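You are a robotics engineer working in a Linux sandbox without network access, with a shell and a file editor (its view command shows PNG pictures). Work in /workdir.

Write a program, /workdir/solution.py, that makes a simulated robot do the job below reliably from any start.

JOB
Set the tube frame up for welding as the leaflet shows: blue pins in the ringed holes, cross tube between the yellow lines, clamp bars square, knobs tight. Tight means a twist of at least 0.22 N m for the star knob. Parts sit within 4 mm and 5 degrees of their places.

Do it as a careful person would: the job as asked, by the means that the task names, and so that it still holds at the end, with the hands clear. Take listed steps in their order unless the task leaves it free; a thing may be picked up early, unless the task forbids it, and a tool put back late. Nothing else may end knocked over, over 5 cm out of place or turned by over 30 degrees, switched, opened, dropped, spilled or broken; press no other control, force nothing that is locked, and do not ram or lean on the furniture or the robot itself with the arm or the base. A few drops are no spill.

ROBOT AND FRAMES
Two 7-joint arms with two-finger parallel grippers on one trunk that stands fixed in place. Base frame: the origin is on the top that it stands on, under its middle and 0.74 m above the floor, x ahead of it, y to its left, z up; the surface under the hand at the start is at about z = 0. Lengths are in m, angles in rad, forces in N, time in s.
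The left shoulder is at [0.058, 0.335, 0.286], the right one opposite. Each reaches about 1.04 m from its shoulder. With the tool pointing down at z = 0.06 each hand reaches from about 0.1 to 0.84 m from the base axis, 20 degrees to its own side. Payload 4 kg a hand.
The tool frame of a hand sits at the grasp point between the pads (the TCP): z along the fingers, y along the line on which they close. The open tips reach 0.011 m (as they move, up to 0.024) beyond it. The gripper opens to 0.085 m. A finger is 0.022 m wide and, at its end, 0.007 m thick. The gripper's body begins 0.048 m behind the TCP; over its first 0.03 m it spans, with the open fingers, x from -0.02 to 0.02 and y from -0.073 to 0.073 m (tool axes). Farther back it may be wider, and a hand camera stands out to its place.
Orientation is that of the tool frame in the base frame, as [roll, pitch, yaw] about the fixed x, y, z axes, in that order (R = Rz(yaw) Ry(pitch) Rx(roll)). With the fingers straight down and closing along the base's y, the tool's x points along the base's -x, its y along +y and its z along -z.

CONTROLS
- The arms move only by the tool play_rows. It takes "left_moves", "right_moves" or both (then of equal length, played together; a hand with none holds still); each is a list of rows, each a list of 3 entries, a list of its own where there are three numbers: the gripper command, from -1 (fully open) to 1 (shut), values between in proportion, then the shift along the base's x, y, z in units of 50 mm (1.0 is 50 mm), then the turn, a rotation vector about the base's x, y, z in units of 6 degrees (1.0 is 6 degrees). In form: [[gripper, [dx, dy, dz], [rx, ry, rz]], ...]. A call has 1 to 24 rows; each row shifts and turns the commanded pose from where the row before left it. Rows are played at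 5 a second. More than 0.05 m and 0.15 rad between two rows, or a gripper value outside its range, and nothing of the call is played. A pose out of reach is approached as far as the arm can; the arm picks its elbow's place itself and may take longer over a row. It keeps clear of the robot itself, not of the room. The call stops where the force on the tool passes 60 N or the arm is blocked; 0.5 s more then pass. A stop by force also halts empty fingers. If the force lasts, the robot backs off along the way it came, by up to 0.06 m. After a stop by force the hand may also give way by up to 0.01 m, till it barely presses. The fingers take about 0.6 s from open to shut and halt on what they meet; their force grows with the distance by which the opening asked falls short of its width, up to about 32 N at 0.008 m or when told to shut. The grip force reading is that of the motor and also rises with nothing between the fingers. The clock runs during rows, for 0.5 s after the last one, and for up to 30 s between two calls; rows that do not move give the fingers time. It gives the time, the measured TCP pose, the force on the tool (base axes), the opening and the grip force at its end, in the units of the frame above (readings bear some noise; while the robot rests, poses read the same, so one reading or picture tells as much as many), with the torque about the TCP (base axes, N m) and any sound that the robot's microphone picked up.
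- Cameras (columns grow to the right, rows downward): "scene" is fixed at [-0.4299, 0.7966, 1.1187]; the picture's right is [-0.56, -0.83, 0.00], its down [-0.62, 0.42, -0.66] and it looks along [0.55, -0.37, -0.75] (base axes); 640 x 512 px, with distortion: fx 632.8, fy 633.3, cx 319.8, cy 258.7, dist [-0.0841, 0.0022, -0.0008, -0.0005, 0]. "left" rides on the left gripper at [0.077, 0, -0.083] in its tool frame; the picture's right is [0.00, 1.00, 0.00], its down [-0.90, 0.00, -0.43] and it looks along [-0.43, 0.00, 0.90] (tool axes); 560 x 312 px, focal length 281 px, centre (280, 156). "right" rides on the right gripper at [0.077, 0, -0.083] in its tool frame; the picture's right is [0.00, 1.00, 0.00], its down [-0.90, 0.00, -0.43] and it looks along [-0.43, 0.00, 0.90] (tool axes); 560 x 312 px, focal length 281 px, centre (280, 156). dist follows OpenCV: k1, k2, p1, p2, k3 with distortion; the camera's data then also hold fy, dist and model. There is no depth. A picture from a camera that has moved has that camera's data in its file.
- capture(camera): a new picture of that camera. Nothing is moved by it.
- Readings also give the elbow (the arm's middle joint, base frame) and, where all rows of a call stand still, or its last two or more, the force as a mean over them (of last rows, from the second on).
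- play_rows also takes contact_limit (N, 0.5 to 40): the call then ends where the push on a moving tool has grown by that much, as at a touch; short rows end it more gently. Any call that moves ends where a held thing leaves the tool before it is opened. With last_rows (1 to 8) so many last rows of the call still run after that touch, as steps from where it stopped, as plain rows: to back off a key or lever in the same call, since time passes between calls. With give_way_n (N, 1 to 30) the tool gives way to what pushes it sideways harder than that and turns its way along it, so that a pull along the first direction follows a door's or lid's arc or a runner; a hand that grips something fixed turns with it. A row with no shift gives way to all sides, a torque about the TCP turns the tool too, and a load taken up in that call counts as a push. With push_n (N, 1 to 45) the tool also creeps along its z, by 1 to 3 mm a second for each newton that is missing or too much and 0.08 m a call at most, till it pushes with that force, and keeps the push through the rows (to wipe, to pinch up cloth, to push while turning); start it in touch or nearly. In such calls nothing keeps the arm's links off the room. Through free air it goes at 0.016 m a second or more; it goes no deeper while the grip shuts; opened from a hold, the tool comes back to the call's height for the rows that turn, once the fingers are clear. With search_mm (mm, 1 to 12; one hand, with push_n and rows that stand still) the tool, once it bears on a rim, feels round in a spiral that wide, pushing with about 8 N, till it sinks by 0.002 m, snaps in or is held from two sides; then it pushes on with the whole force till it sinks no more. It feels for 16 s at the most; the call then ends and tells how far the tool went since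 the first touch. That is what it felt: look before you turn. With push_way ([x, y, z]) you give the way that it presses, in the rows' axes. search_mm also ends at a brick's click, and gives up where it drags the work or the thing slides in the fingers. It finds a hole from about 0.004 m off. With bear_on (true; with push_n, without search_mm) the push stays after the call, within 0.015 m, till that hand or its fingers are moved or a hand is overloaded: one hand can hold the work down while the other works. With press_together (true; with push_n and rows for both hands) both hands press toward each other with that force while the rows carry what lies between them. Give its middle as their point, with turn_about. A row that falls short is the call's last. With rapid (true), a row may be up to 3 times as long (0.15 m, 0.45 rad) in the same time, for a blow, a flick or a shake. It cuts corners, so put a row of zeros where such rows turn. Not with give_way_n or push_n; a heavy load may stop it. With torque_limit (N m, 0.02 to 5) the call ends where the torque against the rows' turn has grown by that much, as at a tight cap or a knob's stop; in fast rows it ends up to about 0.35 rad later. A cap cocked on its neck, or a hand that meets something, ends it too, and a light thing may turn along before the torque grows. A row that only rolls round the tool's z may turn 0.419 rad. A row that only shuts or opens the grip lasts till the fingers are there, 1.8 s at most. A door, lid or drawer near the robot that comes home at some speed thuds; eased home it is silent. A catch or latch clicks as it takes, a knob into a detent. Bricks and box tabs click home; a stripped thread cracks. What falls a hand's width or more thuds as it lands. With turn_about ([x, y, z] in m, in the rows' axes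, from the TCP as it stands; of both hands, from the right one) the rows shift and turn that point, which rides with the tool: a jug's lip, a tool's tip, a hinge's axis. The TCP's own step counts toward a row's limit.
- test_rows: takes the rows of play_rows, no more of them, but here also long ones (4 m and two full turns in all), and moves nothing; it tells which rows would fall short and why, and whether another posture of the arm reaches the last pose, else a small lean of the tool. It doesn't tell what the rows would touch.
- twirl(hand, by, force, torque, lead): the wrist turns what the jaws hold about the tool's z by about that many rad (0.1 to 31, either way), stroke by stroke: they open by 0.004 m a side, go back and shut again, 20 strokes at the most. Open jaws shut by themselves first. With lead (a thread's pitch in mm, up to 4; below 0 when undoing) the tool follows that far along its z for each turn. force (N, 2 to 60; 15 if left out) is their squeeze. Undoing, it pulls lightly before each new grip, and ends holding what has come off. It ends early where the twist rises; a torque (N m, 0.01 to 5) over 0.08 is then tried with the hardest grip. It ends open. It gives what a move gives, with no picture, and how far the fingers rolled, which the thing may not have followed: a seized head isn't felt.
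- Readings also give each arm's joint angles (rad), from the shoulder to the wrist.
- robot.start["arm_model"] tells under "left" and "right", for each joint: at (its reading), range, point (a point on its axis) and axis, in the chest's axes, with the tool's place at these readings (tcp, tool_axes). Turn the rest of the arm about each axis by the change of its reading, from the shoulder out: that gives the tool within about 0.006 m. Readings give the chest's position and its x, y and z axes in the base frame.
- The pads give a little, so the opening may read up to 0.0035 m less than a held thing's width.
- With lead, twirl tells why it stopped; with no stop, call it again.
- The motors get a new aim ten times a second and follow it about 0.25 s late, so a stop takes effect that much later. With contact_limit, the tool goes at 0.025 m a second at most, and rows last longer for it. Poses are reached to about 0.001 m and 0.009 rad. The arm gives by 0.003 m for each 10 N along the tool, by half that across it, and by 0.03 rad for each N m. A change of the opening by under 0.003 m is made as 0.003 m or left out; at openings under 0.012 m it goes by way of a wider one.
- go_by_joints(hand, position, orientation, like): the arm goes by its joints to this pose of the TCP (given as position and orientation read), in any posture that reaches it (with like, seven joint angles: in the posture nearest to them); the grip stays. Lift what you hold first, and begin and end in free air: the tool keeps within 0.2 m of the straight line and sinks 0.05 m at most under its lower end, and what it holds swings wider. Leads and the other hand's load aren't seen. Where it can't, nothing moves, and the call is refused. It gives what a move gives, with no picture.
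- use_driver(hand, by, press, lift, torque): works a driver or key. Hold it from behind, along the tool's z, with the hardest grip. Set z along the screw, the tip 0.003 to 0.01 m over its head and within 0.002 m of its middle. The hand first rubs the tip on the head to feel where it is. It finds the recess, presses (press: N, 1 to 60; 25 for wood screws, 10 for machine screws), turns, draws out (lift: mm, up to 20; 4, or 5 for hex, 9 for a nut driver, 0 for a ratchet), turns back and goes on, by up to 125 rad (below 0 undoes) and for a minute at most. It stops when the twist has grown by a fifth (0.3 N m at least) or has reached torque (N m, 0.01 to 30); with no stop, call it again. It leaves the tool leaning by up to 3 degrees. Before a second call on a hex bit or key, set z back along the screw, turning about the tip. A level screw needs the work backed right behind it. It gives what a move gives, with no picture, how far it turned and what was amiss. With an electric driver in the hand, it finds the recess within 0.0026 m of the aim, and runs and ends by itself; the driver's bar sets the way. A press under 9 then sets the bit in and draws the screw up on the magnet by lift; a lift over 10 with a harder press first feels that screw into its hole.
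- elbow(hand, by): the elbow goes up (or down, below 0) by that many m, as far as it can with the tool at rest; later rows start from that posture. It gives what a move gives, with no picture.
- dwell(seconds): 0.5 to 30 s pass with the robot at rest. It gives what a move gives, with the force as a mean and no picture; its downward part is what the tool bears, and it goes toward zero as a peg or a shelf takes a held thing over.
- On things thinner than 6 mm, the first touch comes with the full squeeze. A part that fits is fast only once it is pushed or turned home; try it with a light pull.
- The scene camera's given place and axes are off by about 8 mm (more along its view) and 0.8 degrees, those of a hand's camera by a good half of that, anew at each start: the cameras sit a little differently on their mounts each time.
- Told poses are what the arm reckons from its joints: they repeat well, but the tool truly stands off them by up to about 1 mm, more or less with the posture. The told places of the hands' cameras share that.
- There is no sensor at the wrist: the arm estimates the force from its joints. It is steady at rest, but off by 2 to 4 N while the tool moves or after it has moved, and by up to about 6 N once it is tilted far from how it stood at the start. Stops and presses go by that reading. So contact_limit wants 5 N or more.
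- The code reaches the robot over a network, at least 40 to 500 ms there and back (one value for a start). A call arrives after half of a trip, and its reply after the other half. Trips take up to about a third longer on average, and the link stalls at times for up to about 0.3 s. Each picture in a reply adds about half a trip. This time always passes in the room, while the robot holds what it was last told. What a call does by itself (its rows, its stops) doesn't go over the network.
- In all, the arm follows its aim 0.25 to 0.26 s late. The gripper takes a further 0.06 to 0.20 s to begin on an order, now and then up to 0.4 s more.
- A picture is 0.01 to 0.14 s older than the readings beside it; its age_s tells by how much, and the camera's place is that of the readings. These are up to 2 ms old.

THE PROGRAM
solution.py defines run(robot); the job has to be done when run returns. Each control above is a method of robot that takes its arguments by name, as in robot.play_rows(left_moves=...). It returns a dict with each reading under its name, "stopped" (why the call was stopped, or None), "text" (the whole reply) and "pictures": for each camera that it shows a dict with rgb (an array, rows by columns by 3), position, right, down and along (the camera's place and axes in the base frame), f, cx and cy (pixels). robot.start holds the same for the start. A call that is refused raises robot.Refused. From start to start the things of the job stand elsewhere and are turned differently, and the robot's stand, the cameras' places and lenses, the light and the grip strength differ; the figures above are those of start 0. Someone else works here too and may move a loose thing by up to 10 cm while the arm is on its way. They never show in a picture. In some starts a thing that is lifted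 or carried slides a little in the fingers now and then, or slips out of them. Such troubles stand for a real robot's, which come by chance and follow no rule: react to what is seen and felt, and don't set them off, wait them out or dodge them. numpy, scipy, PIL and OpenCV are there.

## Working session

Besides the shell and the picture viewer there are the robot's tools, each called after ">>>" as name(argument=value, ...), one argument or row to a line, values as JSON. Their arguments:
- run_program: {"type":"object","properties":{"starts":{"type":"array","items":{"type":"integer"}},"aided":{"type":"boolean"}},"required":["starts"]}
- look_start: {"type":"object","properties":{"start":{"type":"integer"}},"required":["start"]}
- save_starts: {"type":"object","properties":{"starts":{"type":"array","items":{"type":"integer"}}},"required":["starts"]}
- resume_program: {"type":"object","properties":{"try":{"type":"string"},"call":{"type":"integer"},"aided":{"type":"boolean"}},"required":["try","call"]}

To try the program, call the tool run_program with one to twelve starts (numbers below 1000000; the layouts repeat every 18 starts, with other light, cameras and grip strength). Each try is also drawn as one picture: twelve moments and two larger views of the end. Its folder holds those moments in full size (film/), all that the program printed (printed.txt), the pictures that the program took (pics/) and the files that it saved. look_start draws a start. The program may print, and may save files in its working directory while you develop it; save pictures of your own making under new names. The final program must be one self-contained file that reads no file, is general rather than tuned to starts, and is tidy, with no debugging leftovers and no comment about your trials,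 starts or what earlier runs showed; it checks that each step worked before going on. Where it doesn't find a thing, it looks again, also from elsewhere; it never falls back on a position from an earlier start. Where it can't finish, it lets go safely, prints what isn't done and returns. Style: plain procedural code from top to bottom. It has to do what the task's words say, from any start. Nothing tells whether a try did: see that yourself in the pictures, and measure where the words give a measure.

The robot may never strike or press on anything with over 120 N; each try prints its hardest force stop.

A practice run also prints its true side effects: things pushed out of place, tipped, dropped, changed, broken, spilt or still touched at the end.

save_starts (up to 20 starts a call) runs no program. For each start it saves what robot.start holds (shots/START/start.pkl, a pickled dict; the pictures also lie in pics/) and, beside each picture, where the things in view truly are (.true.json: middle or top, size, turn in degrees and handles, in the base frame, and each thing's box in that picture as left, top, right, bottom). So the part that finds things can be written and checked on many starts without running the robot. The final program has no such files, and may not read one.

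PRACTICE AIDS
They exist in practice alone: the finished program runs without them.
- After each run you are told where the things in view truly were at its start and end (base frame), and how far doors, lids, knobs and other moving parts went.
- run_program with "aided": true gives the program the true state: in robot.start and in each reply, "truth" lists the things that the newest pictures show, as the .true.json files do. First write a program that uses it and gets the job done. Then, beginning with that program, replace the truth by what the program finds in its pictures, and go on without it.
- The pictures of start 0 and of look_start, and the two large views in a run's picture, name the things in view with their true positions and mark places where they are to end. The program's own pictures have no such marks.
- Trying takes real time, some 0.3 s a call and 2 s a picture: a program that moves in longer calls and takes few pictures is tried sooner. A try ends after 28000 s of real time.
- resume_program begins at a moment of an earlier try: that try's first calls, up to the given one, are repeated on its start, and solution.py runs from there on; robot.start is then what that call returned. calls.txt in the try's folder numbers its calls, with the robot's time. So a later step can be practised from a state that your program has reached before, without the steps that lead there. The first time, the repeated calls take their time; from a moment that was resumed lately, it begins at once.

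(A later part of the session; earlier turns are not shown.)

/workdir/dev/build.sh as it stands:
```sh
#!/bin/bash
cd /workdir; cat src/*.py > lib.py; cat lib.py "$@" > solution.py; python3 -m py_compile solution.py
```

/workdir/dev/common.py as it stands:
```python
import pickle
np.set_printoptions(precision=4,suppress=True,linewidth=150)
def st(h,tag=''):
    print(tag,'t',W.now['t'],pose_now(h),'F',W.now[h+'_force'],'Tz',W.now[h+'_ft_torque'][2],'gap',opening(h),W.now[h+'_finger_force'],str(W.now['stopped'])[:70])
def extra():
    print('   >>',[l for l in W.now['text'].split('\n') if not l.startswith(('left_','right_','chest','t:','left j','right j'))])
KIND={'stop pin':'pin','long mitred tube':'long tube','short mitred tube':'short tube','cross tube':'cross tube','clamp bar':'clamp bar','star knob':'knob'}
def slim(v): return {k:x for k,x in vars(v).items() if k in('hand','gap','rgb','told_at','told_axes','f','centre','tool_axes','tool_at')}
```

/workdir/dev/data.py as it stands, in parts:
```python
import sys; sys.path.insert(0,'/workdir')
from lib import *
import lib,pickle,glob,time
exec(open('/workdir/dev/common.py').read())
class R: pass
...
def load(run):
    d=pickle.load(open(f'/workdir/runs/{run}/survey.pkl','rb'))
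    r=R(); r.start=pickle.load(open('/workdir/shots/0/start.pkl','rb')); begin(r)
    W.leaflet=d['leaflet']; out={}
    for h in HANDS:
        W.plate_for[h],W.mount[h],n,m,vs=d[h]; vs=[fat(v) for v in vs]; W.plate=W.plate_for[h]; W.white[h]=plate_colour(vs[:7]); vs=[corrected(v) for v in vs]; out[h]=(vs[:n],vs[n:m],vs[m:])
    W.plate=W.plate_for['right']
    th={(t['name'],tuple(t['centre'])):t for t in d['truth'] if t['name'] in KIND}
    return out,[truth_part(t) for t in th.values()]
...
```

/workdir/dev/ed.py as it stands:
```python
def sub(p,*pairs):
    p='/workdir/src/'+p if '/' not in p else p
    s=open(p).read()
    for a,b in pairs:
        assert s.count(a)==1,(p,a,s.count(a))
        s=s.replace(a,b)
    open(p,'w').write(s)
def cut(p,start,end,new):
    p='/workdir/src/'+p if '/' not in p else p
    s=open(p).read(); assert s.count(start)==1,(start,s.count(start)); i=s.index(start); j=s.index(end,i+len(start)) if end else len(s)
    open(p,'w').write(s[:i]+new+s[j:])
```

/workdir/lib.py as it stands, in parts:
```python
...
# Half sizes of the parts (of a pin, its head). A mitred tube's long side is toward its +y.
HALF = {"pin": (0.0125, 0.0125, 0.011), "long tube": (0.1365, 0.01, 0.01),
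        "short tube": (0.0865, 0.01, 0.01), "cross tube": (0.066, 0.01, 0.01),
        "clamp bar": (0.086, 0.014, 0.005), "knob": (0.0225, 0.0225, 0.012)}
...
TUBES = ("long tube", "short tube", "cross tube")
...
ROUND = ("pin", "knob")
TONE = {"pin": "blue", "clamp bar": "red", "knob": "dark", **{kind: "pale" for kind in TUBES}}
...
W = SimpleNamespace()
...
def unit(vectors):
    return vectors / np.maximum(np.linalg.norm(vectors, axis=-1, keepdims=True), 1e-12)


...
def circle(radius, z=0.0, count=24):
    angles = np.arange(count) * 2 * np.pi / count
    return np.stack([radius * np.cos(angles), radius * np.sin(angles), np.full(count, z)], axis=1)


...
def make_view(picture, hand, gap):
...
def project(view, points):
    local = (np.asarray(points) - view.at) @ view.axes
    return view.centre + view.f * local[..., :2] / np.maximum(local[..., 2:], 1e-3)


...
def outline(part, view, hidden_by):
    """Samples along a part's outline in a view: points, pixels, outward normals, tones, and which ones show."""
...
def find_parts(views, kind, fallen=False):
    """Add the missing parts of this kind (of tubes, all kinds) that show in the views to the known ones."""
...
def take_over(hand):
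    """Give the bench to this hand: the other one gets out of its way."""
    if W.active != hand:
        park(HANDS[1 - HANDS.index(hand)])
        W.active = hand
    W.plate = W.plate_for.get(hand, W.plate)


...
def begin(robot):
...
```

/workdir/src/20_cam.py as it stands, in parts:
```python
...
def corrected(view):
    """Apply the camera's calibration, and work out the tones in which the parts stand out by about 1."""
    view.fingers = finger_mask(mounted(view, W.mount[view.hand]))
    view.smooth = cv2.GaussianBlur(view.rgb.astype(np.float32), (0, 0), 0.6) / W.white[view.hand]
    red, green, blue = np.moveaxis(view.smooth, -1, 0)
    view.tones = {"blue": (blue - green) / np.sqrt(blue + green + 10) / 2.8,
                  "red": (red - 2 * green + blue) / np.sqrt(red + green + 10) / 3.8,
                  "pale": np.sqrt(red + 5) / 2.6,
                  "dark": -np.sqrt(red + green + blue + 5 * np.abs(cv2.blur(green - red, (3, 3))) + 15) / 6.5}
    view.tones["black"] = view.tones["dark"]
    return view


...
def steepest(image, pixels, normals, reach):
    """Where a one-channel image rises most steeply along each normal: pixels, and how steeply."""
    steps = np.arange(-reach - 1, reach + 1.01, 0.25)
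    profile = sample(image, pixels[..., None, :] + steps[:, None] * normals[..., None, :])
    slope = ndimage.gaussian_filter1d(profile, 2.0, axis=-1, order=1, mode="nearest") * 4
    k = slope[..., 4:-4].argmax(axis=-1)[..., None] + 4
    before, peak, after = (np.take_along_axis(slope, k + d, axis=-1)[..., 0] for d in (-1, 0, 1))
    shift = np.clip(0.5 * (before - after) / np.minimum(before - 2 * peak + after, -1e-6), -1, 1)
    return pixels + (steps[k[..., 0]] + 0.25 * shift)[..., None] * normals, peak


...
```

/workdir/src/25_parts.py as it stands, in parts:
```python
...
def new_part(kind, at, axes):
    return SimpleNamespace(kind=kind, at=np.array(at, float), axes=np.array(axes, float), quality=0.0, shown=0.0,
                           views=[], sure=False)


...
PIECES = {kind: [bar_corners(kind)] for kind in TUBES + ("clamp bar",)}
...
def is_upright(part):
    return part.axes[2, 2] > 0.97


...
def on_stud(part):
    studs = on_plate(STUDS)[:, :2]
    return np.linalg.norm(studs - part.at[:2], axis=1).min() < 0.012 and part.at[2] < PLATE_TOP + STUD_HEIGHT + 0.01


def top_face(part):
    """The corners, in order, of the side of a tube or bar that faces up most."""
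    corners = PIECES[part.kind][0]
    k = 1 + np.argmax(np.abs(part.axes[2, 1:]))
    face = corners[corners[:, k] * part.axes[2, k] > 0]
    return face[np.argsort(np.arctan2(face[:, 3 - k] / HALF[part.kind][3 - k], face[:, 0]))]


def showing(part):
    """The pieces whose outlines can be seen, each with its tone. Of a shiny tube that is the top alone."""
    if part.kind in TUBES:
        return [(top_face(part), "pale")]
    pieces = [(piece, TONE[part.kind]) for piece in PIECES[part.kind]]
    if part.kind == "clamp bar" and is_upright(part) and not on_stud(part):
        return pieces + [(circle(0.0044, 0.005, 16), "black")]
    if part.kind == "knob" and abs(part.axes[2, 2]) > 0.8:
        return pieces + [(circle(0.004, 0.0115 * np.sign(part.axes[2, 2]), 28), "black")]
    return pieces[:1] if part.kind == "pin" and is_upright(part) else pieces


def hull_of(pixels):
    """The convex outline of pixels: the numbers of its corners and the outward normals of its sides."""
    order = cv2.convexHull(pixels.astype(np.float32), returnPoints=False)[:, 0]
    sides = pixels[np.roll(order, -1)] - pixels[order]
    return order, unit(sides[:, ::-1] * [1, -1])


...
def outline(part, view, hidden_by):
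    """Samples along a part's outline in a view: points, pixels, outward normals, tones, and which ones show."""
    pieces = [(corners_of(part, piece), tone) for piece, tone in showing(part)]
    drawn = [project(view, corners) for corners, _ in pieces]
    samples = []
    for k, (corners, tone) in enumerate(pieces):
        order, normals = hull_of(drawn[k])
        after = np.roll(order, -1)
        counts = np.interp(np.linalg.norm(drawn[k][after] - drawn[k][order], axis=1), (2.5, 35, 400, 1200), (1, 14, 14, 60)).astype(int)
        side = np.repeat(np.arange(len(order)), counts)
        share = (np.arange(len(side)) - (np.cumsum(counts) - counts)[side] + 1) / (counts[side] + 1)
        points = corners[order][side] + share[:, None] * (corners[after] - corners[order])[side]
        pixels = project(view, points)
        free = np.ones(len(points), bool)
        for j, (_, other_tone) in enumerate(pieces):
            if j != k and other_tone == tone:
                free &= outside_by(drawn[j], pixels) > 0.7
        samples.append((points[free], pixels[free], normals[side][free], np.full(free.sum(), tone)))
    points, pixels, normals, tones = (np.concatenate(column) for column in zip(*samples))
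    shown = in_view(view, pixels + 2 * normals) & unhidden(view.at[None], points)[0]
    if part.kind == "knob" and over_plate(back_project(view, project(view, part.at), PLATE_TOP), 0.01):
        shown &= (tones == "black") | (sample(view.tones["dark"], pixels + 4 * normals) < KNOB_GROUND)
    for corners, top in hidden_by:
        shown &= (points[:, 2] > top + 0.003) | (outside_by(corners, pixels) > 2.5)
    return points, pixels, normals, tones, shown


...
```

>>> run_program(
  starts=[56,57,58,59,60,61,62,63,64,65],
  aided=true,
)

```text
start 56: the program ran to its end; ended at 482 s after 369 calls; force stops 0; side effects: none; picture: runs/019_start56/film.png
truly, at the start (base frame, m): stop pin middle [0.189, 0.033, 0.025], turned -135.0 degrees; stop pin middle [0.148, -0.009, 0.025], turned -135.0 degrees; stop pin middle [0.107, -0.05, 0.025], turned -135.0 degrees; stop pin middle [0.232, -0.01, 0.025], turned -135.0 degrees; stop pin middle [0.191, -0.051, 0.025], turned -135.0 degrees; stop pin middle [0.15, -0.092, 0.025], turned -135.0 degrees; long mitred tube middle [0.747, 0.398, 0.01], turned -54.0 degrees; short mitred tube middle [0.663, 0.272, 0.01], turned -149.0 degrees; clamp bar middle [0.082, -0.159, 0.005], turned -146.0 degrees; long mitred tube middle [0.896, 0.379, 0.01], turned -33.0 degrees; short mitred tube middle [0.701, 0.216, 0.01], turned -151.0 degrees; clamp bar middle [-0.06, -0.107, 0.005], turned -143.0 degrees; cross tube middle [0.787, 0.115, 0.01], turned -165.0 degrees; star knob middle [0.254, -0.12, 0.012], turned -143.0 degrees; star knob middle [0.205, -0.236, 0.012], turned -112.0 degrees; leaflet middle [0.554, -0.072, 0.133], turned -149.0 degrees
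truly, at the end (base frame, m): stop pin middle [0.561, 0.374, 0.013], turned -178.0 degrees; stop pin middle [0.201, 0.04, 0.041], turned -125.0 degrees; stop pin middle [0.107, -0.05, 0.025], turned -135.0 degrees; stop pin middle [0.467, 0.061, 0.047], turned -41.0 degrees; stop pin middle [0.406, 0.075, 0.049], turned 169.0 degrees; stop pin middle [0.159, -0.138, 0.013], turned -64.0 degrees; long mitred tube middle [0.747, 0.398, 0.01], turned -54.0 degrees; short mitred tube middle [0.663, 0.272, 0.01], turned -149.0 degrees; clamp bar middle [0.082, -0.16, 0.005], turned -141.0 degrees; long mitred tube middle [0.896, 0.379, 0.01], turned -33.0 degrees; short mitred tube middle [0.701, 0.216, 0.01], turned -151.0 degrees; clamp bar middle [-0.06, -0.107, 0.005], turned -143.0 degrees; cross tube middle [0.787, 0.115, 0.01], turned -165.0 degrees; star knob middle [0.435, 0.13, 0.048], turned 102.0 degrees; star knob middle [0.402, -0.045, 0.017], turned -63.0 degrees; leaflet middle [0.555, -0.073, 0.133], turned -148.0 degrees

start 57: the program ran to its end; ended at 515 s after 372 calls; force stops 0; side effects: none; picture: runs/019_start57/film.png
truly, at the start (base frame, m): stop pin middle [0.391, -0.075, 0.025], turned -62.0 degrees; stop pin middle [0.418, -0.127, 0.025], turned -62.0 degrees; stop pin middle [0.445, -0.178, 0.025], turned -62.0 degrees; stop pin middle [0.444, -0.047, 0.025], turned -62.0 degrees; stop pin middle [0.471, -0.098, 0.025], turned -62.0 degrees; stop pin middle [0.498, -0.15, 0.025], turned -62.0 degrees; long mitred tube middle [0.235, 0.642, 0.01], turned 26.0 degrees; short mitred tube middle [0.329, 0.491, 0.01], turned -72.0 degrees; clamp bar middle [0.386, -0.259, 0.005], turned -82.0 degrees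; long mitred tube middle [0.272, 0.735, 0.01], turned -171.0 degrees; short mitred tube middle [0.382, 0.494, 0.01], turned -81.0 degrees; clamp bar middle [0.522, -0.329, 0.005], turned -62.0 degrees; cross tube middle [0.43, 0.515, 0.01], turned -75.0 degrees; star knob middle [0.598, -0.007, 0.012], turned -112.0 degrees; star knob middle [0.592, -0.18, 0.012], turned 158.0 degrees; beech pin block middle [0.444, -0.112, 0.011], turned -62.0 degrees
truly, at the end (base frame, m): stop pin middle [0.339, -0.133, 0.013], turned 168.0 degrees; stop pin middle [0.418, -0.129, 0.025], turned -60.0 degrees; stop pin middle [0.471, -0.115, 0.041], turned -49.0 degrees; stop pin middle [0.525, -0.029, 0.013], turned 22.0 degrees; stop pin middle [0.505, 0.067, 0.013], turned 18.0 degrees; stop pin middle [0.543, 0.07, 0.013], turned -87.0 degrees; long mitred tube middle [0.235, 0.642, 0.01], turned 26.0 degrees; short mitred tube middle [0.329, 0.491, 0.01], turned -72.0 degrees; clamp bar middle [0.366, -0.036, 0.008], turned -68.0 degrees; long mitred tube middle [0.272, 0.735, 0.01], turned -171.0 degrees; short mitred tube middle [0.382, 0.494, 0.01], turned -81.0 degrees; clamp bar middle [0.372, 0.241, 0.041], turned -53.0 degrees; cross tube middle [0.43, 0.515, 0.01], turned -75.0 degrees; star knob middle [0.525, 0.018, 0.012], turned 165.0 degrees; star knob middle [0.319, -0.015, 0.012], turned 59.0 degrees; beech pin block middle [0.445, -0.115, 0.011], turned -62.0 degrees

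start 58: the program ran to its end; ended at 663 s after 465 calls; force stops 0; side effects: none; picture: runs/019_start58/film.png
truly, at the start (base frame, m): stop pin middle [0.201, -0.069, 0.025], turned -164.0 degrees; stop pin middle [0.145, -0.085, 0.025], turned -164.0 degrees; stop pin middle [0.089, -0.102, 0.025], turned -164.0 degrees; stop pin middle [0.217, -0.127, 0.025], turned -164.0 degrees; stop pin middle [0.162, -0.143, 0.025], turned -164.0 degrees; stop pin middle [0.106, -0.159, 0.025], turned -164.0 degrees; long mitred tube middle [0.742, 0.316, 0.01], turned -56.0 degrees; short mitred tube middle [0.631, 0.274, 0.01], turned -167.0 degrees; clamp bar middle [0.001, -0.147, 0.005], turned -154.0 degrees; long mitred tube middle [0.806, 0.387, 0.01], turned 144.0 degrees; short mitred tube middle [0.649, 0.188, 0.01], turned -139.0 degrees; clamp bar middle [-0.08, -0.172, 0.005], turned -129.0 degrees; cross tube middle [0.707, 0.148, 0.01], turned -146.0 degrees; star knob middle [0.344, -0.199, 0.012], turned -120.0 degrees; star knob middle [0.187, -0.28, 0.012], turned -161.0 degrees; leaflet middle [0.583, -0.082, 0.133], turned -148.0 degrees
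truly, at the end (base frame, m): stop pin middle [0.275, -0.056, 0.055], turned -170.0 degrees; stop pin middle [0.171, 0.101, 0.049], turned 134.0 degrees; stop pin middle [0.089, -0.101, 0.025], turned -164.0 degrees; stop pin middle [0.345, -0.095, 0.013], turned 89.0 degrees; stop pin middle [0.329, -0.027, 0.039], turned -157.0 degrees; stop pin middle [0.121, -0.136, 0.035], turned 135.0 degrees; long mitred tube middle [0.742, 0.316, 0.01], turned -56.0 degrees; short mitred tube middle [0.631, 0.274, 0.01], turned -167.0 degrees; clamp bar middle [0.011, -0.135, 0.005], turned -134.0 degrees; long mitred tube middle [0.806, 0.387, 0.01], turned 144.0 degrees; short mitred tube middle [0.649, 0.188, 0.01], turned -139.0 degrees; clamp bar middle [-0.061, -0.124, 0.005], turned -148.0 degrees; cross tube middle [0.707, 0.148, 0.01], turned -146.0 degrees; star knob middle [0.168, -0.009, 0.012], turned 104.0 degrees; star knob middle [0.257, -0.301, 0.016], turned -97.0 degrees; welding rod pack middle [0.194, -0.41, 0.025], turned -145.0 degrees

start 59: the program ran to its end; ended at 466 s after 296 calls; force stops 0; side effects: jig strap1 was dropped, not set down; jig strap0 was dropped, not set down; jig stop0 was dropped, not set down; picture: runs/019_start59/film.png
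truly, at the start (base frame, m): stop pin middle [0.284, -0.126, 0.025], turned -116.0 degrees; stop pin middle [0.259, -0.179, 0.025], turned -116.0 degrees; stop pin middle [0.234, -0.231, 0.025], turned -116.0 degrees; stop pin middle [0.338, -0.153, 0.025], turned -116.0 degrees; stop pin middle [0.313, -0.205, 0.025], turned -116.0 degrees; stop pin middle [0.288, -0.257, 0.025], turned -116.0 degrees; long mitred tube middle [0.602, 0.482, 0.01], turned -29.0 degrees; short mitred tube middle [0.512, 0.393, 0.01], turned -118.0 degrees; clamp bar middle [0.116, -0.25, 0.005], turned -120.0 degrees; long mitred tube middle [0.638, 0.54, 0.01], turned -29.0 degrees; short mitred tube middle [0.598, 0.335, 0.01], turned -111.0 degrees; clamp bar middle [0.103, -0.164, 0.005], turned -107.0 degrees; cross tube middle [0.641, 0.285, 0.01], turned -123.0 degrees; star knob middle [0.488, -0.183, 0.012], turned -148.0 degrees; star knob middle [0.348, -0.311, 0.012], turned -116.0 degrees; beech pin block middle [0.286, -0.192, 0.011], turned -116.0 degrees
truly, at the end (base frame, m):

start 60: the program ran to its end; ended at 617 s after 346 calls; force stops 0; side effects: jig strap1 was dropped, not set down; jig strap0 was dropped, not set down; jig stop4 was dropped, not set down; picture: runs/019_start60/film.png
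truly, at the start (base frame, m): stop pin middle [0.152, -0.048, 0.025], turned -136.0 degrees; stop pin middle [0.11, -0.089, 0.025], turned -136.0 degrees; stop pin middle [0.068, -0.129, 0.025], turned -136.0 degrees; stop pin middle [0.194, -0.092, 0.025], turned -136.0 degrees; stop pin middle [0.152, -0.132, 0.025], turned -136.0 degrees; stop pin middle [0.11, -0.172, 0.025], turned -136.0 degrees; long mitred tube middle [0.569, 0.463, 0.01], turned -46.0 degrees; short mitred tube middle [0.548, 0.282, 0.01], turned -158.0 degrees; clamp bar middle [-0.025, -0.161, 0.005], turned -120.0 degrees; long mitred tube middle [0.72, 0.428, 0.01], turned -56.0 degrees; short mitred tube middle [0.628, 0.265, 0.01], turned -136.0 degrees; clamp bar middle [-0.117, -0.189, 0.005], turned -149.0 degrees; cross tube middle [0.639, 0.206, 0.01], turned -148.0 degrees; star knob middle [0.245, -0.204, 0.012], turned -103.0 degrees; star knob middle [0.191, -0.329, 0.012], turned -112.0 degrees; leaflet middle [0.578, -0.09, 0.133], turned -137.0 degrees
truly, at the end (base frame, m):

start 61: the program ran to its end; ended at 617 s after 416 calls; force stops 0; side effects: jig stop3 was dropped, not set down; jig strap1 was dropped, not set down; jig strap0 was dropped, not set down; jig stop0 was dropped, not set down; jig stop1 was dropped, not set down; picture: runs/019_start61/film.png
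truly, at the start (base frame, m): stop pin middle [0.17, -0.058, 0.025], turned -131.0 degrees; stop pin middle [0.132, -0.102, 0.025], turned -131.0 degrees; stop pin middle [0.094, -0.146, 0.025], turned -131.0 degrees; stop pin middle [0.216, -0.098, 0.025], turned -131.0 degrees; stop pin middle [0.178, -0.142, 0.025], turned -131.0 degrees; stop pin middle [0.14, -0.185, 0.025], turned -131.0 degrees; long mitred tube middle [0.663, 0.402, 0.01], turned -50.0 degrees; short mitred tube middle [0.562, 0.318, 0.01], turned -165.0 degrees; clamp bar middle [0.02, -0.189, 0.005], turned -132.0 degrees; long mitred tube middle [0.749, 0.425, 0.01], turned -58.0 degrees; short mitred tube middle [0.607, 0.232, 0.01], turned -149.0 degrees; clamp bar middle [-0.074, -0.229, 0.005], turned -167.0 degrees; cross tube middle [0.688, 0.202, 0.01], turned -153.0 degrees; star knob middle [0.298, -0.262, 0.012], turned -132.0 degrees; star knob middle [0.196, -0.313, 0.012], turned -149.0 degrees; leaflet middle [0.524, -0.111, 0.133], turned -133.0 degrees
truly, at the end (base frame, m): stop pin middle [0.212, -0.072, 0.035], turned -127.0 degrees; stop pin middle [0.125, -0.088, 0.041], turned -141.0 degrees; stop pin middle [0.095, -0.145, 0.025], turned -132.0 degrees; stop pin middle [0.185, -0.089, 0.035], turned -116.0 degrees; stop pin middle [0.178, -0.14, 0.025], turned -129.0 degrees; stop pin middle [0.14, -0.186, 0.025], turned -133.0 degrees; long mitred tube middle [0.663, 0.402, 0.01], turned -50.0 degrees; short mitred tube middle [0.562, 0.318, 0.01], turned -165.0 degrees; clamp bar middle [0.289, -0.232, 0.005], turned 160.0 degrees; long mitred tube middle [0.749, 0.425, 0.01], turned -58.0 degrees; short mitred tube middle [0.607, 0.232, 0.01], turned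 -149.0 degrees; clamp bar middle [0.163, -0.164, 0.033], turned -114.0 degrees; cross tube middle [0.688, 0.202, 0.01], turned -153.0 degrees; star knob middle [0.333, -0.231, 0.014], turned 140.0 degrees; star knob middle [0.164, -0.213, 0.019], turned 59.0 degrees; beech pin block middle [0.155, -0.122, 0.011], turned -131.0 degrees

start 62: the program ran to its end; ended at 707 s after 445 calls; force stops 0; side effects: jig strap1 was dropped, not set down; jig stop5 was dropped, not set down; jig strap0 was dropped, not set down; picture: runs/019_start62/film.png
truly, at the start (base frame, m): stop pin middle [0.206, -0.024, 0.025], turned -143.0 degrees; stop pin middle [0.159, -0.058, 0.025], turned -143.0 degrees; stop pin middle [0.113, -0.093, 0.025], turned -143.0 degrees; stop pin middle [0.242, -0.072, 0.025], turned -143.0 degrees; stop pin middle [0.195, -0.107, 0.025], turned -143.0 degrees; stop pin middle [0.149, -0.141, 0.025], turned -143.0 degrees; long mitred tube middle [0.666, 0.439, 0.01], turned -40.0 degrees; short mitred tube middle [0.548, 0.379, 0.01], turned 65.0 degrees; clamp bar middle [0.048, -0.173, 0.005], turned -135.0 degrees; long mitred tube middle [0.751, 0.445, 0.01], turned -37.0 degrees; short mitred tube middle [0.62, 0.309, 0.01], turned -109.0 degrees; clamp bar middle [-0.053, -0.201, 0.005], turned -134.0 degrees; cross tube middle [0.727, 0.232, 0.01], turned -167.0 degrees; star knob middle [0.264, -0.16, 0.012], turned -139.0 degrees; star knob middle [0.403, -0.229, 0.012], turned -142.0 degrees; leaflet middle [0.595, -0.057, 0.133], turned -135.0 degrees
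truly, at the end (base frame, m):

start 63: the program ran to its end; ended at 480 s after 330 calls; force stops 0; side effects: jig strap0 was dropped, not set down; jig strap1 was dropped, not set down; jig stop5 was dropped, not set down; picture: runs/019_start63/film.png
truly, at the start (base frame, m): stop pin middle [0.362, -0.144, 0.025], turned -100.0 degrees; stop pin middle [0.352, -0.201, 0.025], turned -100.0 degrees; stop pin middle [0.342, -0.258, 0.025], turned -100.0 degrees; stop pin middle [0.421, -0.155, 0.025], turned -100.0 degrees; stop pin middle [0.411, -0.212, 0.025], turned -100.0 degrees; stop pin middle [0.401, -0.269, 0.025], turned -100.0 degrees; long mitred tube middle [0.458, 0.52, 0.01], turned -5.0 degrees; short mitred tube middle [0.429, 0.396, 0.01], turned -85.0 degrees; clamp bar middle [0.197, -0.216, 0.005], turned -100.0 degrees; long mitred tube middle [0.294, 0.62, 0.01], turned -22.0 degrees; short mitred tube middle [0.497, 0.379, 0.01], turned -95.0 degrees; clamp bar middle [0.215, -0.358, 0.005], turned -127.0 degrees; cross tube middle [0.627, 0.373, 0.01], turned -67.0 degrees; star knob middle [0.486, -0.152, 0.012], turned -177.0 degrees; star knob middle [0.54, -0.327, 0.012], turned -157.0 degrees; leaflet middle [0.667, 0.071, 0.133], turned -94.0 degrees
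truly, at the end (base frame, m): stop pin middle [0.362, -0.144, 0.025], turned -113.0 degrees; stop pin middle [0.352, -0.202, 0.025], turned -100.0 degrees; stop pin middle [0.342, -0.258, 0.025], turned -100.0 degrees; stop pin middle [0.444, -0.04, 0.055], turned -85.0 degrees; stop pin middle [0.411, -0.213, 0.025], turned -100.0 degrees; stop pin middle [0.611, -0.409, 0.012], turned -40.0 degrees; long mitred tube middle [0.458, 0.52, 0.01], turned -5.0 degrees; short mitred tube middle [0.429, 0.396, 0.01], turned -85.0 degrees; clamp bar middle [0.404, 0.048, 0.041], turned 76.0 degrees; long mitred tube middle [0.294, 0.62, 0.01], turned -22.0 degrees; short mitred tube middle [0.497, 0.379, 0.01], turned -95.0 degrees; clamp bar middle [0.355, -0.174, 0.027], turned -101.0 degrees; cross tube middle [0.627, 0.373, 0.01], turned -67.0 degrees; star knob middle [0.514, -0.028, 0.012], turned -155.0 degrees; star knob middle [0.519, 0.095, 0.016], turned 16.0 degrees; leaflet middle [0.668, 0.071, 0.133], turned -93.0 degrees

start 64: the program ran to its end; ended at 506 s after 376 calls; force stops 0; side effects: none; picture: runs/019_start64/film.png
truly, at the start (base frame, m): stop pin middle [0.351, -0.19, 0.025], turned -108.0 degrees; stop pin middle [0.333, -0.245, 0.025], turned -108.0 degrees; stop pin middle [0.315, -0.301, 0.025], turned -108.0 degrees; stop pin middle [0.408, -0.209, 0.025], turned -108.0 degrees; stop pin middle [0.39, -0.264, 0.025], turned -108.0 degrees; stop pin middle [0.372, -0.319, 0.025], turned -108.0 degrees; long mitred tube middle [0.47, 0.44, 0.01], turned -11.0 degrees; short mitred tube middle [0.391, 0.312, 0.01], turned -81.0 degrees; clamp bar middle [0.329, -0.407, 0.005], turned -89.0 degrees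; long mitred tube middle [0.507, 0.511, 0.01], turned -6.0 degrees; short mitred tube middle [0.505, 0.304, 0.01], turned -102.0 degrees; clamp bar middle [0.33, -0.479, 0.005], turned -104.0 degrees; cross tube middle [0.634, 0.281, 0.01], turned -79.0 degrees; star knob middle [0.524, -0.297, 0.012], turned -93.0 degrees; star knob middle [0.49, -0.385, 0.012], turned -107.0 degrees; leaflet middle [0.656, -0.029, 0.133], turned -101.0 degrees
truly, at the end (base frame, m): stop pin middle [0.123, -0.355, 0.012], turned 31.0 degrees; stop pin middle [0.26, -0.35, 0.012], turned 85.0 degrees; stop pin middle [0.315, -0.301, 0.025], turned -108.0 degrees; stop pin middle [0.419, -0.107, 0.049], turned -46.0 degrees; stop pin middle [0.507, -0.079, 0.013], turned -119.0 degrees; stop pin middle [0.524, -0.276, 0.019], turned -128.0 degrees; long mitred tube middle [0.47, 0.44, 0.01], turned -11.0 degrees; short mitred tube middle [0.391, 0.312, 0.01], turned -81.0 degrees; clamp bar middle [0.332, -0.38, 0.005], turned -92.0 degrees; long mitred tube middle [0.507, 0.511, 0.01], turned -6.0 degrees; short mitred tube middle [0.505, 0.304, 0.01], turned -102.0 degrees; clamp bar middle [0.457, 0.041, 0.041], turned -74.0 degrees; cross tube middle [0.634, 0.281, 0.01], turned -79.0 degrees; star knob middle [0.494, -0.218, 0.016], turned -135.0 degrees; star knob middle [0.224, -0.179, 0.012], turned -160.0 degrees; beech pin block middle [0.362, -0.255, 0.011], turned -108.0 degrees

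start 65: the program ran to its end; ended at 677 s after 409 calls; force stops 0; side effects: jig strap1 was dropped, not set down; jig strap0 was dropped, not set down; jig stop3 was dropped, not set down; picture: runs/019_start65/film.png
truly, at the start (base frame, m): stop pin middle [0.385, -0.074, 0.025], turned -79.0 degrees; stop pin middle [0.396, -0.131, 0.025], turned -79.0 degrees; stop pin middle [0.407, -0.188, 0.025], turned -79.0 degrees; stop pin middle [0.444, -0.063, 0.025], turned -79.0 degrees; stop pin middle [0.455, -0.12, 0.025], turned -79.0 degrees; stop pin middle [0.466, -0.176, 0.025], turned -79.0 degrees; long mitred tube middle [0.439, 0.596, 0.01], turned 8.0 degrees; short mitred tube middle [0.309, 0.454, 0.01], turned 120.0 degrees; clamp bar middle [0.289, -0.285, 0.005], turned -95.0 degrees; long mitred tube middle [0.263, 0.636, 0.01], turned -169.0 degrees; short mitred tube middle [0.401, 0.464, 0.01], turned -92.0 degrees; clamp bar middle [0.468, -0.343, 0.005], turned -71.0 degrees; cross tube middle [0.455, 0.48, 0.01], turned -85.0 degrees; star knob middle [0.578, -0.072, 0.012], turned -82.0 degrees; star knob middle [0.608, -0.155, 0.012], turned -111.0 degrees; beech pin block middle [0.426, -0.125, 0.011], turned -79.0 degrees
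truly, at the end (base frame, m): stop pin middle [0.385, -0.074, 0.025], turned -79.0 degrees; stop pin middle [0.428, -0.002, 0.055], turned -67.0 degrees; stop pin middle [0.542, 0.105, 0.013], turned -113.0 degrees; stop pin middle [0.398, -0.033, 0.013], turned -82.0 degrees; stop pin middle [0.285, 0.058, 0.055], turned -41.0 degrees; stop pin middle [0.342, -0.035, 0.013], turned -66.0 degrees; long mitred tube middle [0.439, 0.596, 0.01], turned 8.0 degrees; short mitred tube middle [0.309, 0.454, 0.01], turned 120.0 degrees; clamp bar middle [0.341, -0.228, 0.014], turned -57.0 degrees; long mitred tube middle [0.263, 0.636, 0.01], turned -169.0 degrees; short mitred tube middle [0.401, 0.464, 0.01], turned -92.0 degrees; clamp bar middle [0.52, 0.089, 0.005], turned -163.0 degrees; cross tube middle [0.455, 0.48, 0.01], turned -85.0 degrees; star knob middle [0.26, 0.268, 0.048], turned 155.0 degrees; star knob middle [0.589, -0.117, 0.016], turned -107.0 degrees; beech pin block middle [0.426, -0.126, 0.011], turned -79.0 degrees
```

```bash
cd /workdir && cat dev/data.py | head -20; cat > dev/fal.py <<'E'
import sys; sys.path.insert(0,'/workdir'); sys.path.insert(0,'/workdir/dev')
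import pickle,glob,time
from lib import *
import lib
np.set_printoptions(precision=4,suppress=True,linewidth=170)
KIND={'stop pin':'pin','long mitred tube':'long tube','short mitred tube':'short tube','cross tube':'cross tube','clamp bar':'clamp bar','star knob':'knob'}
class R: pass
def load(run):
    r=R(); r.start=pickle.load(open('/workdir/shots/0/start.pkl','rb')); begin(r)
    d=pickle.load(open(run+'/fallen.pkl','rb'))
    for k in ('plate','plate_for','mount','white','leaflet','heights'): setattr(W,k,d[k])
    W.active='right'
    return d
def view(j):
    j=dict(j); j['rgb']=cv2.imdecode(j['png'],1); return make_view(j,j['hand'],j['gap'])
RUNS=sorted(f[:-11] for f in glob.glob('/workdir/runs/*/fallen.pkl'))
def crop(v,at,parts=(),half=0.035,size=130):
    im=v.rgb[...,::-1].copy(); c=project(v,np.array(at)); h=half*v.f/np.linalg.norm(at-v.at); s=size/2/h
    M=np.array([[s,0,size/2-s*c[0]],[0,s,size/2-s*c[1]]]); im=cv2.warpAffine(im,M,(size,size),flags=cv2.INTER_CUBIC)
    for p in parts:
        _,px,_,_,sh=outline(p,v,[])
        for q,k in zip(px@M[:,:2].T+M[:,2],sh): cv2.circle(im,tuple(np.round(q).astype(int)),0,(0,255,255) if k else (255,0,255),-1)
    return im
def sheet(ims,cols,name='a'):
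    while len(ims)%cols: ims.append(ims[0]*0)
    cv2.imwrite('/workdir/view/%s.png'%name,np.vstack([np.hstack(ims[k:k+cols]) for k in range(0,len(ims),cols)]))
def text(im,s): cv2.putText(im,s,(2,11),0,0.38,(255,255,255),1); return im
E
cat > dev/g1.py <<'E'
from fal import *
ims=[]
for run in RUNS:
    d=load(run)
    for i,s in enumerate(d['samples']):
        if s['kind']!=sys.argv[1] or len(s['views'])<3: continue
        vs=[view(j) for j in s['views']]; c=np.array(s['t']['centre'])
        for k,v in enumerate(vs[:3]):
            ang=np.degrees(np.arccos(unit(v.at-c)[2]))
            ims.append(text(crop(v,c,size=110),('%s.%d t%d'%(run[-2:],i,s['t']['tilt']) if k==0 else '')+' %d'%ang))
print(len(ims)/3); sheet(ims,15)
E
python dev/g1.py pin
```

```text
import sys; sys.path.insert(0,'/workdir')
from lib import *
import lib,pickle,glob,time
exec(open('/workdir/dev/common.py').read())
class R: pass
def fat(d):
    v=SimpleNamespace(**d)
    pic={'right':v.told_axes[:,0],'down':v.told_axes[:,1],'along':v.told_axes[:,2],'position':v.told_at,'rgb':v.rgb,'f':v.f,'cx':v.centre[0],'cy':v.centre[1]}
    return make_view(pic,v.hand,v.gap)
def load(run):
    d=pickle.load(open(f'/workdir/runs/{run}/survey.pkl','rb'))
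    r=R(); r.start=pickle.load(open('/workdir/shots/0/start.pkl','rb')); begin(r)
    W.leaflet=d['leaflet']; out={}
    for h in HANDS:
        W.plate_for[h],W.mount[h],n,m,vs=d[h]; vs=[fat(v) for v in vs]; W.plate=W.plate_for[h]; W.white[h]=plate_colour(vs[:7]); vs=[corrected(v) for v in vs]; out[h]=(vs[:n],vs[n:m],vs[m:])
    W.plate=W.plate_for['right']
    th={(t['name'],tuple(t['centre'])):t for t in d['truth'] if t['name'] in KIND}
    return out,[truth_part(t) for t in th.values()]
def truth_part(t):
    k=KIND[t['name']]; yaw=np.radians(t['yaw']+(90 if k=='clamp bar' else 180 if k in TUBES else 0))
34.0
```

View /workdir/view/a.png

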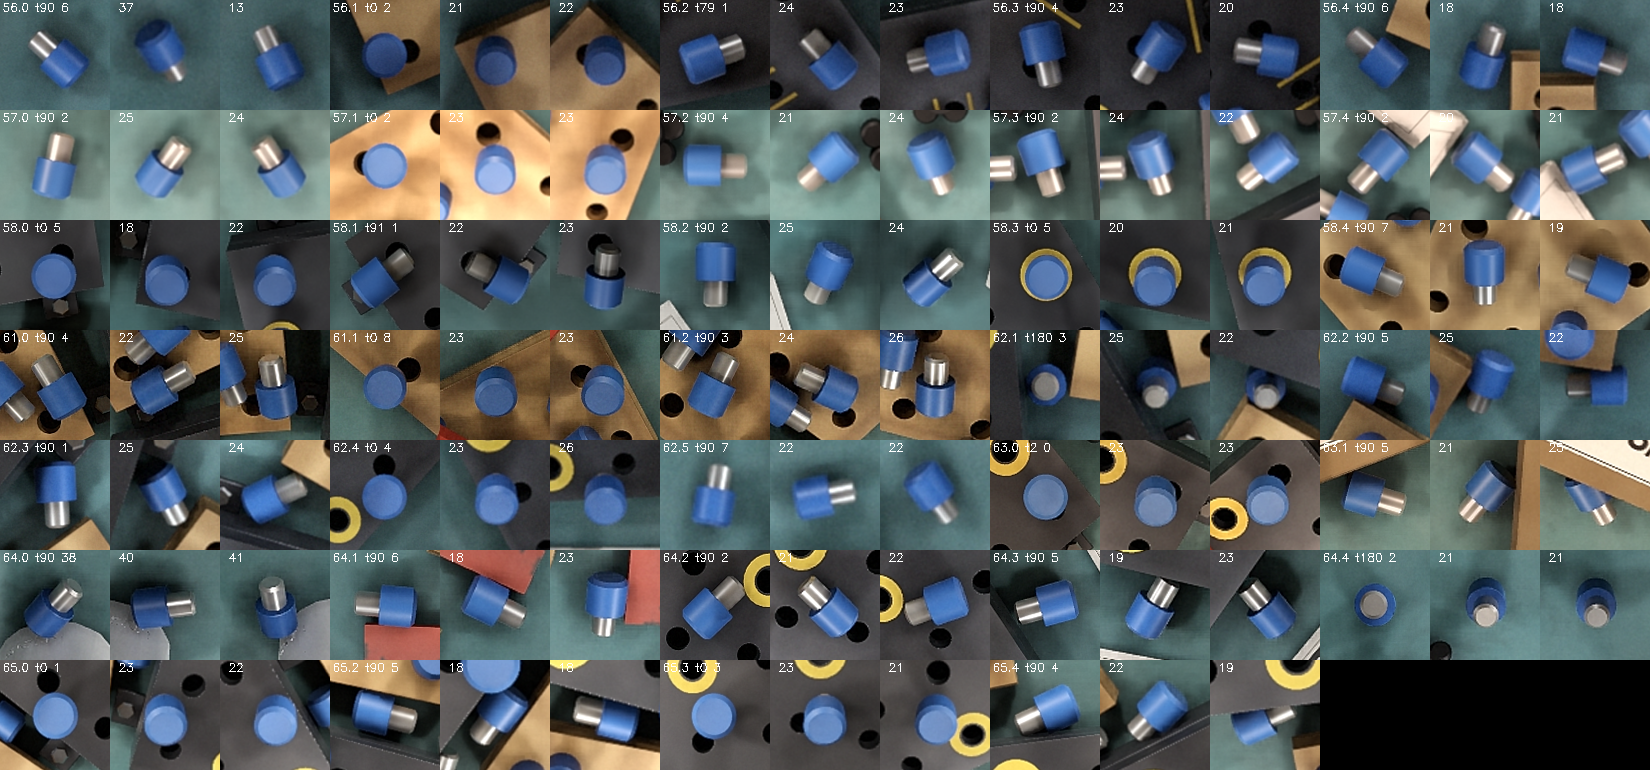

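```bash
cd /workdir && python dev/g1.py knob && cp view/a.png view/b.png && python dev/g1.py "clamp bar"; python -c "
import cv2,numpy as np
cv2.imwrite('view/a.png',np.vstack([cv2.imread('view/b.png'),cv2.imread('view/a.png')]))"; grep -c "sample" runs/019_*/printed.txt; grep -h "Trouble\|Error" runs/019_*/printed.txt | sort | uniq -c
```

```text
17.0
3.0
runs/019_start56/printed.txt:7
runs/019_start57/printed.txt:7
runs/019_start58/printed.txt:7
runs/019_start59/printed.txt:1
runs/019_start60/printed.txt:1
runs/019_start61/printed.txt:6
runs/019_start62/printed.txt:8
runs/019_start63/printed.txt:4
runs/019_start64/printed.txt:7
runs/019_start65/printed.txt:8
      1 Trouble: no way was found to move the clamp bar.
      5 Trouble: the fingers met something beside the pin.
      1 Trouble: the knob slipped out of the left hand.
      1 Trouble: the pin slipped out of the right hand.
```

View /workdir/view/a.png

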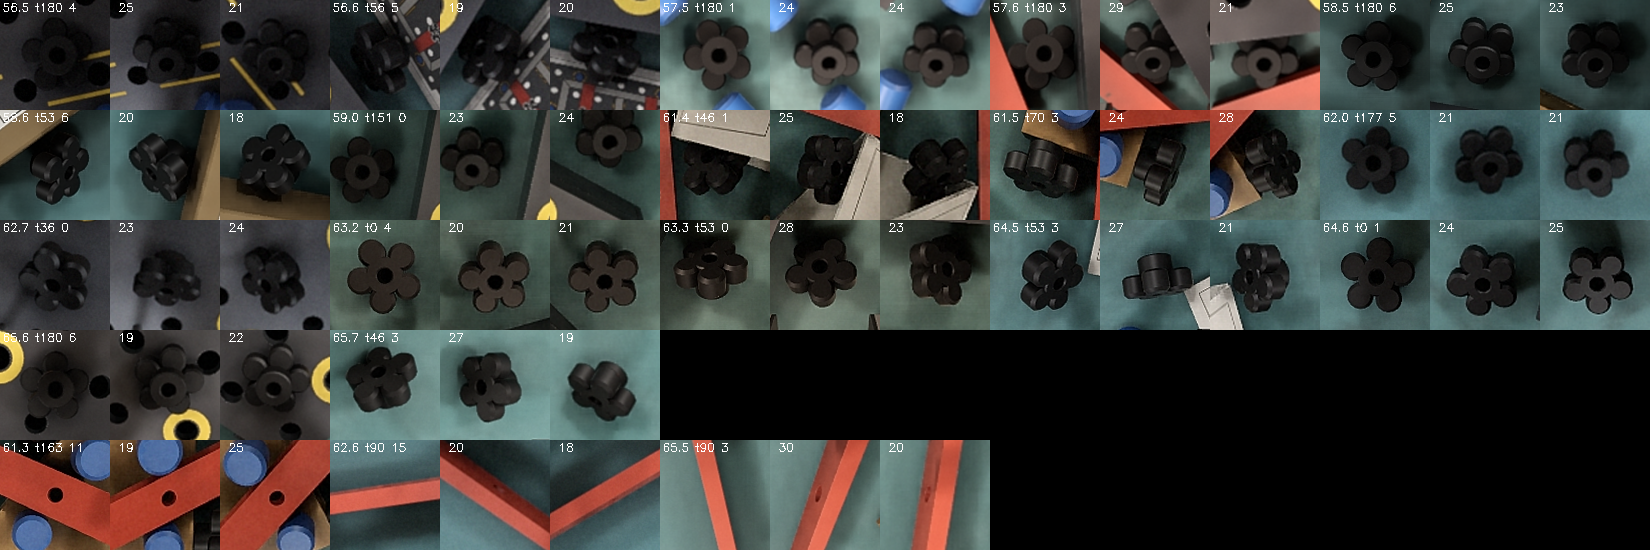

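```bash
cd /workdir && cat dev/ed.py && python - <<'E'
import sys; sys.path.insert(0,'dev')
from ed import *
sub('20_cam.py',('''    view.tones["black"] = view.tones["dark"]
''','''    view.tones["black"], view.tones["any"] = view.tones["dark"], np.sqrt(view.smooth + 10) / 3.5
'''),
('''    """Where a one-channel image rises most steeply along each normal: pixels, and how steeply."""''',
'''    """Where an image rises (a colour one: changes) most steeply along each normal: pixels, and how steeply."""'''),
('''    slope = ndimage.gaussian_filter1d(profile, 2.0, axis=-1, order=1, mode="nearest") * 4
''','''    slope = ndimage.gaussian_filter1d(profile, 2.0, axis=1, order=1, mode="nearest") * 4
    if image.ndim == 3:
        slope = np.linalg.norm(slope, axis=-1)
'''))
cut('25_parts.py','def showing(part):','def hull_of','''def showing(part, view):
    """The pieces whose outlines can be seen, each with its tone, the nearest first. Of a shiny tube that is the top alone."""
    if part.kind in TUBES:
        return [(top_face(part), "pale")]
    if part.kind == "pin":
        head, shank = zip(PIECES["pin"], ("blue", "any"))
        return [head] if is_upright(part) else [head, shank] if (view.at - part.at) @ part.axes[:, 2] > -0.011 else [shank, head]
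    pieces = [(piece, TONE[part.kind]) for piece in PIECES[part.kind]]
    if part.kind == "clamp bar" and is_upright(part) and not on_stud(part):
        return [(circle(0.0044, 0.005, 16), "black")] + pieces
    if part.kind == "knob" and abs(part.axes[2, 2]) > 0.8:
        return [(circle(0.004, 0.0115 * np.sign(part.axes[2, 2]), 28), "black")] + pieces
    return pieces


''')
sub('25_parts.py',('for piece, tone in showing(part)]','for piece, tone in showing(part, view)]'),
('if j != k and other_tone == tone:','if j < k or (j > k and other_tone == tone):'))
E
dev/build.sh; cat > dev/g2.py <<'E'
from fal import *
kind=sys.argv[1]; nv=int(sys.argv[2]); ims=[]; bad=0; n=0; tt=0
for run in RUNS:
    d=load(run)
    for i,s in enumerate(d['samples']):
        if s['kind']!=kind or len(s['views'])<3: continue
        vs=[view(j) for j in s['views']][:nv]; c=np.array(s['t']['centre'])
        t=min([t for t in s['truths'][0] if KIND.get(t['name'])==kind] or [s['t']],key=lambda t:np.linalg.norm(t['centre']-c)); c=np.array(t['centre'])
        W.parts=[new_part(k,a,x) for k,a,x in d['homes'] if any(KIND[o['name']]==k and np.linalg.norm((a-o['centre'])[:2])<.004 and o['tilt']<3 for o in d['all'])]
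        t0=time.process_time(); first=len(W.parts); find_parts(vs,kind,True); tt+=time.process_time()-t0; n+=1
        mid=lambda p:p.at-(0.008*p.axes[:,2] if kind=='pin' else 0)
        found=sorted(W.parts[first:],key=lambda p:np.linalg.norm(mid(p)-c)); name='%s.%d t%d'%(run[-2:],i,t['tilt'])
        ok=False
        if found and np.linalg.norm(mid(found[0])-c)<.03:
            p=found[0]; tilt=np.degrees(np.arccos(np.clip(p.axes[2,2],-1,1))); e=(mid(p)-c)*1000; tl=t['tilt'] if kind in ROUND else min(t['tilt'],180-t['tilt'])
            ok=np.abs(e).max()<2.6 and abs(tilt-tl)<7
            if not ok or p.quality<.85: print(name,'ok ' if ok else 'BAD','err',e.round(1),'tilt %.0f q %.2f s %.2f'%(tilt,p.quality,p.shown))
        else: print(name,'NONE')
        if not ok: bad+=1; ims+=[text(crop(v,c,found[:1],size=160),name) for v in vs]
print(bad,'bad of',n,'cpu %.1f'%(tt/n))
if ims: sheet(ims,10 if nv==2 else 9)
E
python dev/g2.py pin 2
```

```text
def sub(p,*pairs):
    p='/workdir/src/'+p if '/' not in p else p
    s=open(p).read()
    for a,b in pairs:
        assert s.count(a)==1,(p,a,s.count(a))
        s=s.replace(a,b)
    open(p,'w').write(s)
def cut(p,start,end,new):
    p='/workdir/src/'+p if '/' not in p else p
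    s=open(p).read(); assert s.count(start)==1,(start,s.count(start)); i=s.index(start); j=s.index(end,i+len(start)) if end else len(s)
    open(p,'w').write(s[:i]+new+s[j:])
56.0 t90 BAD err [ 2.2 -6.4 -8.2] tilt 13 q 0.84 s 1.00
56.2 t79 BAD err [-9.7 -5.6 -4.6] tilt 20 q 0.74 s 1.00
56.3 t90 BAD err [ 3.5  8.2 -6.5] tilt 9 q 0.70 s 1.00
56.4 t90 BAD err [ 5.9  4.2 -7.1] tilt 6 q 0.78 s 1.00
57.0 t90 BAD err [ -1.5  -8.3 -10. ] tilt 0 q 0.70 s 1.00
57.2 t90 NONE
57.3 t90 BAD err [ 3.4 -8.6 -4.5] tilt 5 q 0.81 s 1.00
57.4 t90 BAD err [  8.6   2.1 -11.7] tilt 7 q 0.71 s 0.64
58.0 t0 BAD err [ 0.4 -0.4  4. ] tilt 0 q 0.88 s 1.00
58.1 t91 BAD err [ -9.9  -5.9 -11.7] tilt 11 q 0.80 s 1.00
58.2 t90 BAD err [ -7.7   0.3 -10. ] tilt 0 q 0.71 s 1.00
61.0 t90 NONE
61.1 t0 BAD err [-0.9  1.5  1.5] tilt 12 q 0.89 s 1.00
61.2 t90 NONE
62.1 t180 NONE
62.2 t90 NONE
62.3 t90 NONE
62.4 t0 NONE
62.5 t90 NONE
63.1 t90 NONE
64.0 t90 BAD err [-8.5 12.6  0.5] tilt 90 q 0.78 s 0.62
64.1 t90 BAD err [ 7.7 -0.3 -9. ] tilt 0 q 0.72 s 1.00
64.2 t90 NONE
64.3 t90 BAD err [  7.2  -3.4 -10.3] tilt 7 q 0.78 s 1.00
64.4 t180 NONE
65.0 t0 BAD err [-0.3 -0.8  4. ] tilt 0 q 0.99 s 1.00
65.2 t90 NONE
65.3 t0 BAD err [-1.6 -1.2  3. ] tilt 7 q 0.91 s 1.00
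65.4 t90 BAD err [-6.6 -4.5 -5.4] tilt 1 q 0.72 s 1.00
29 bad of 34 cpu 0.6
```

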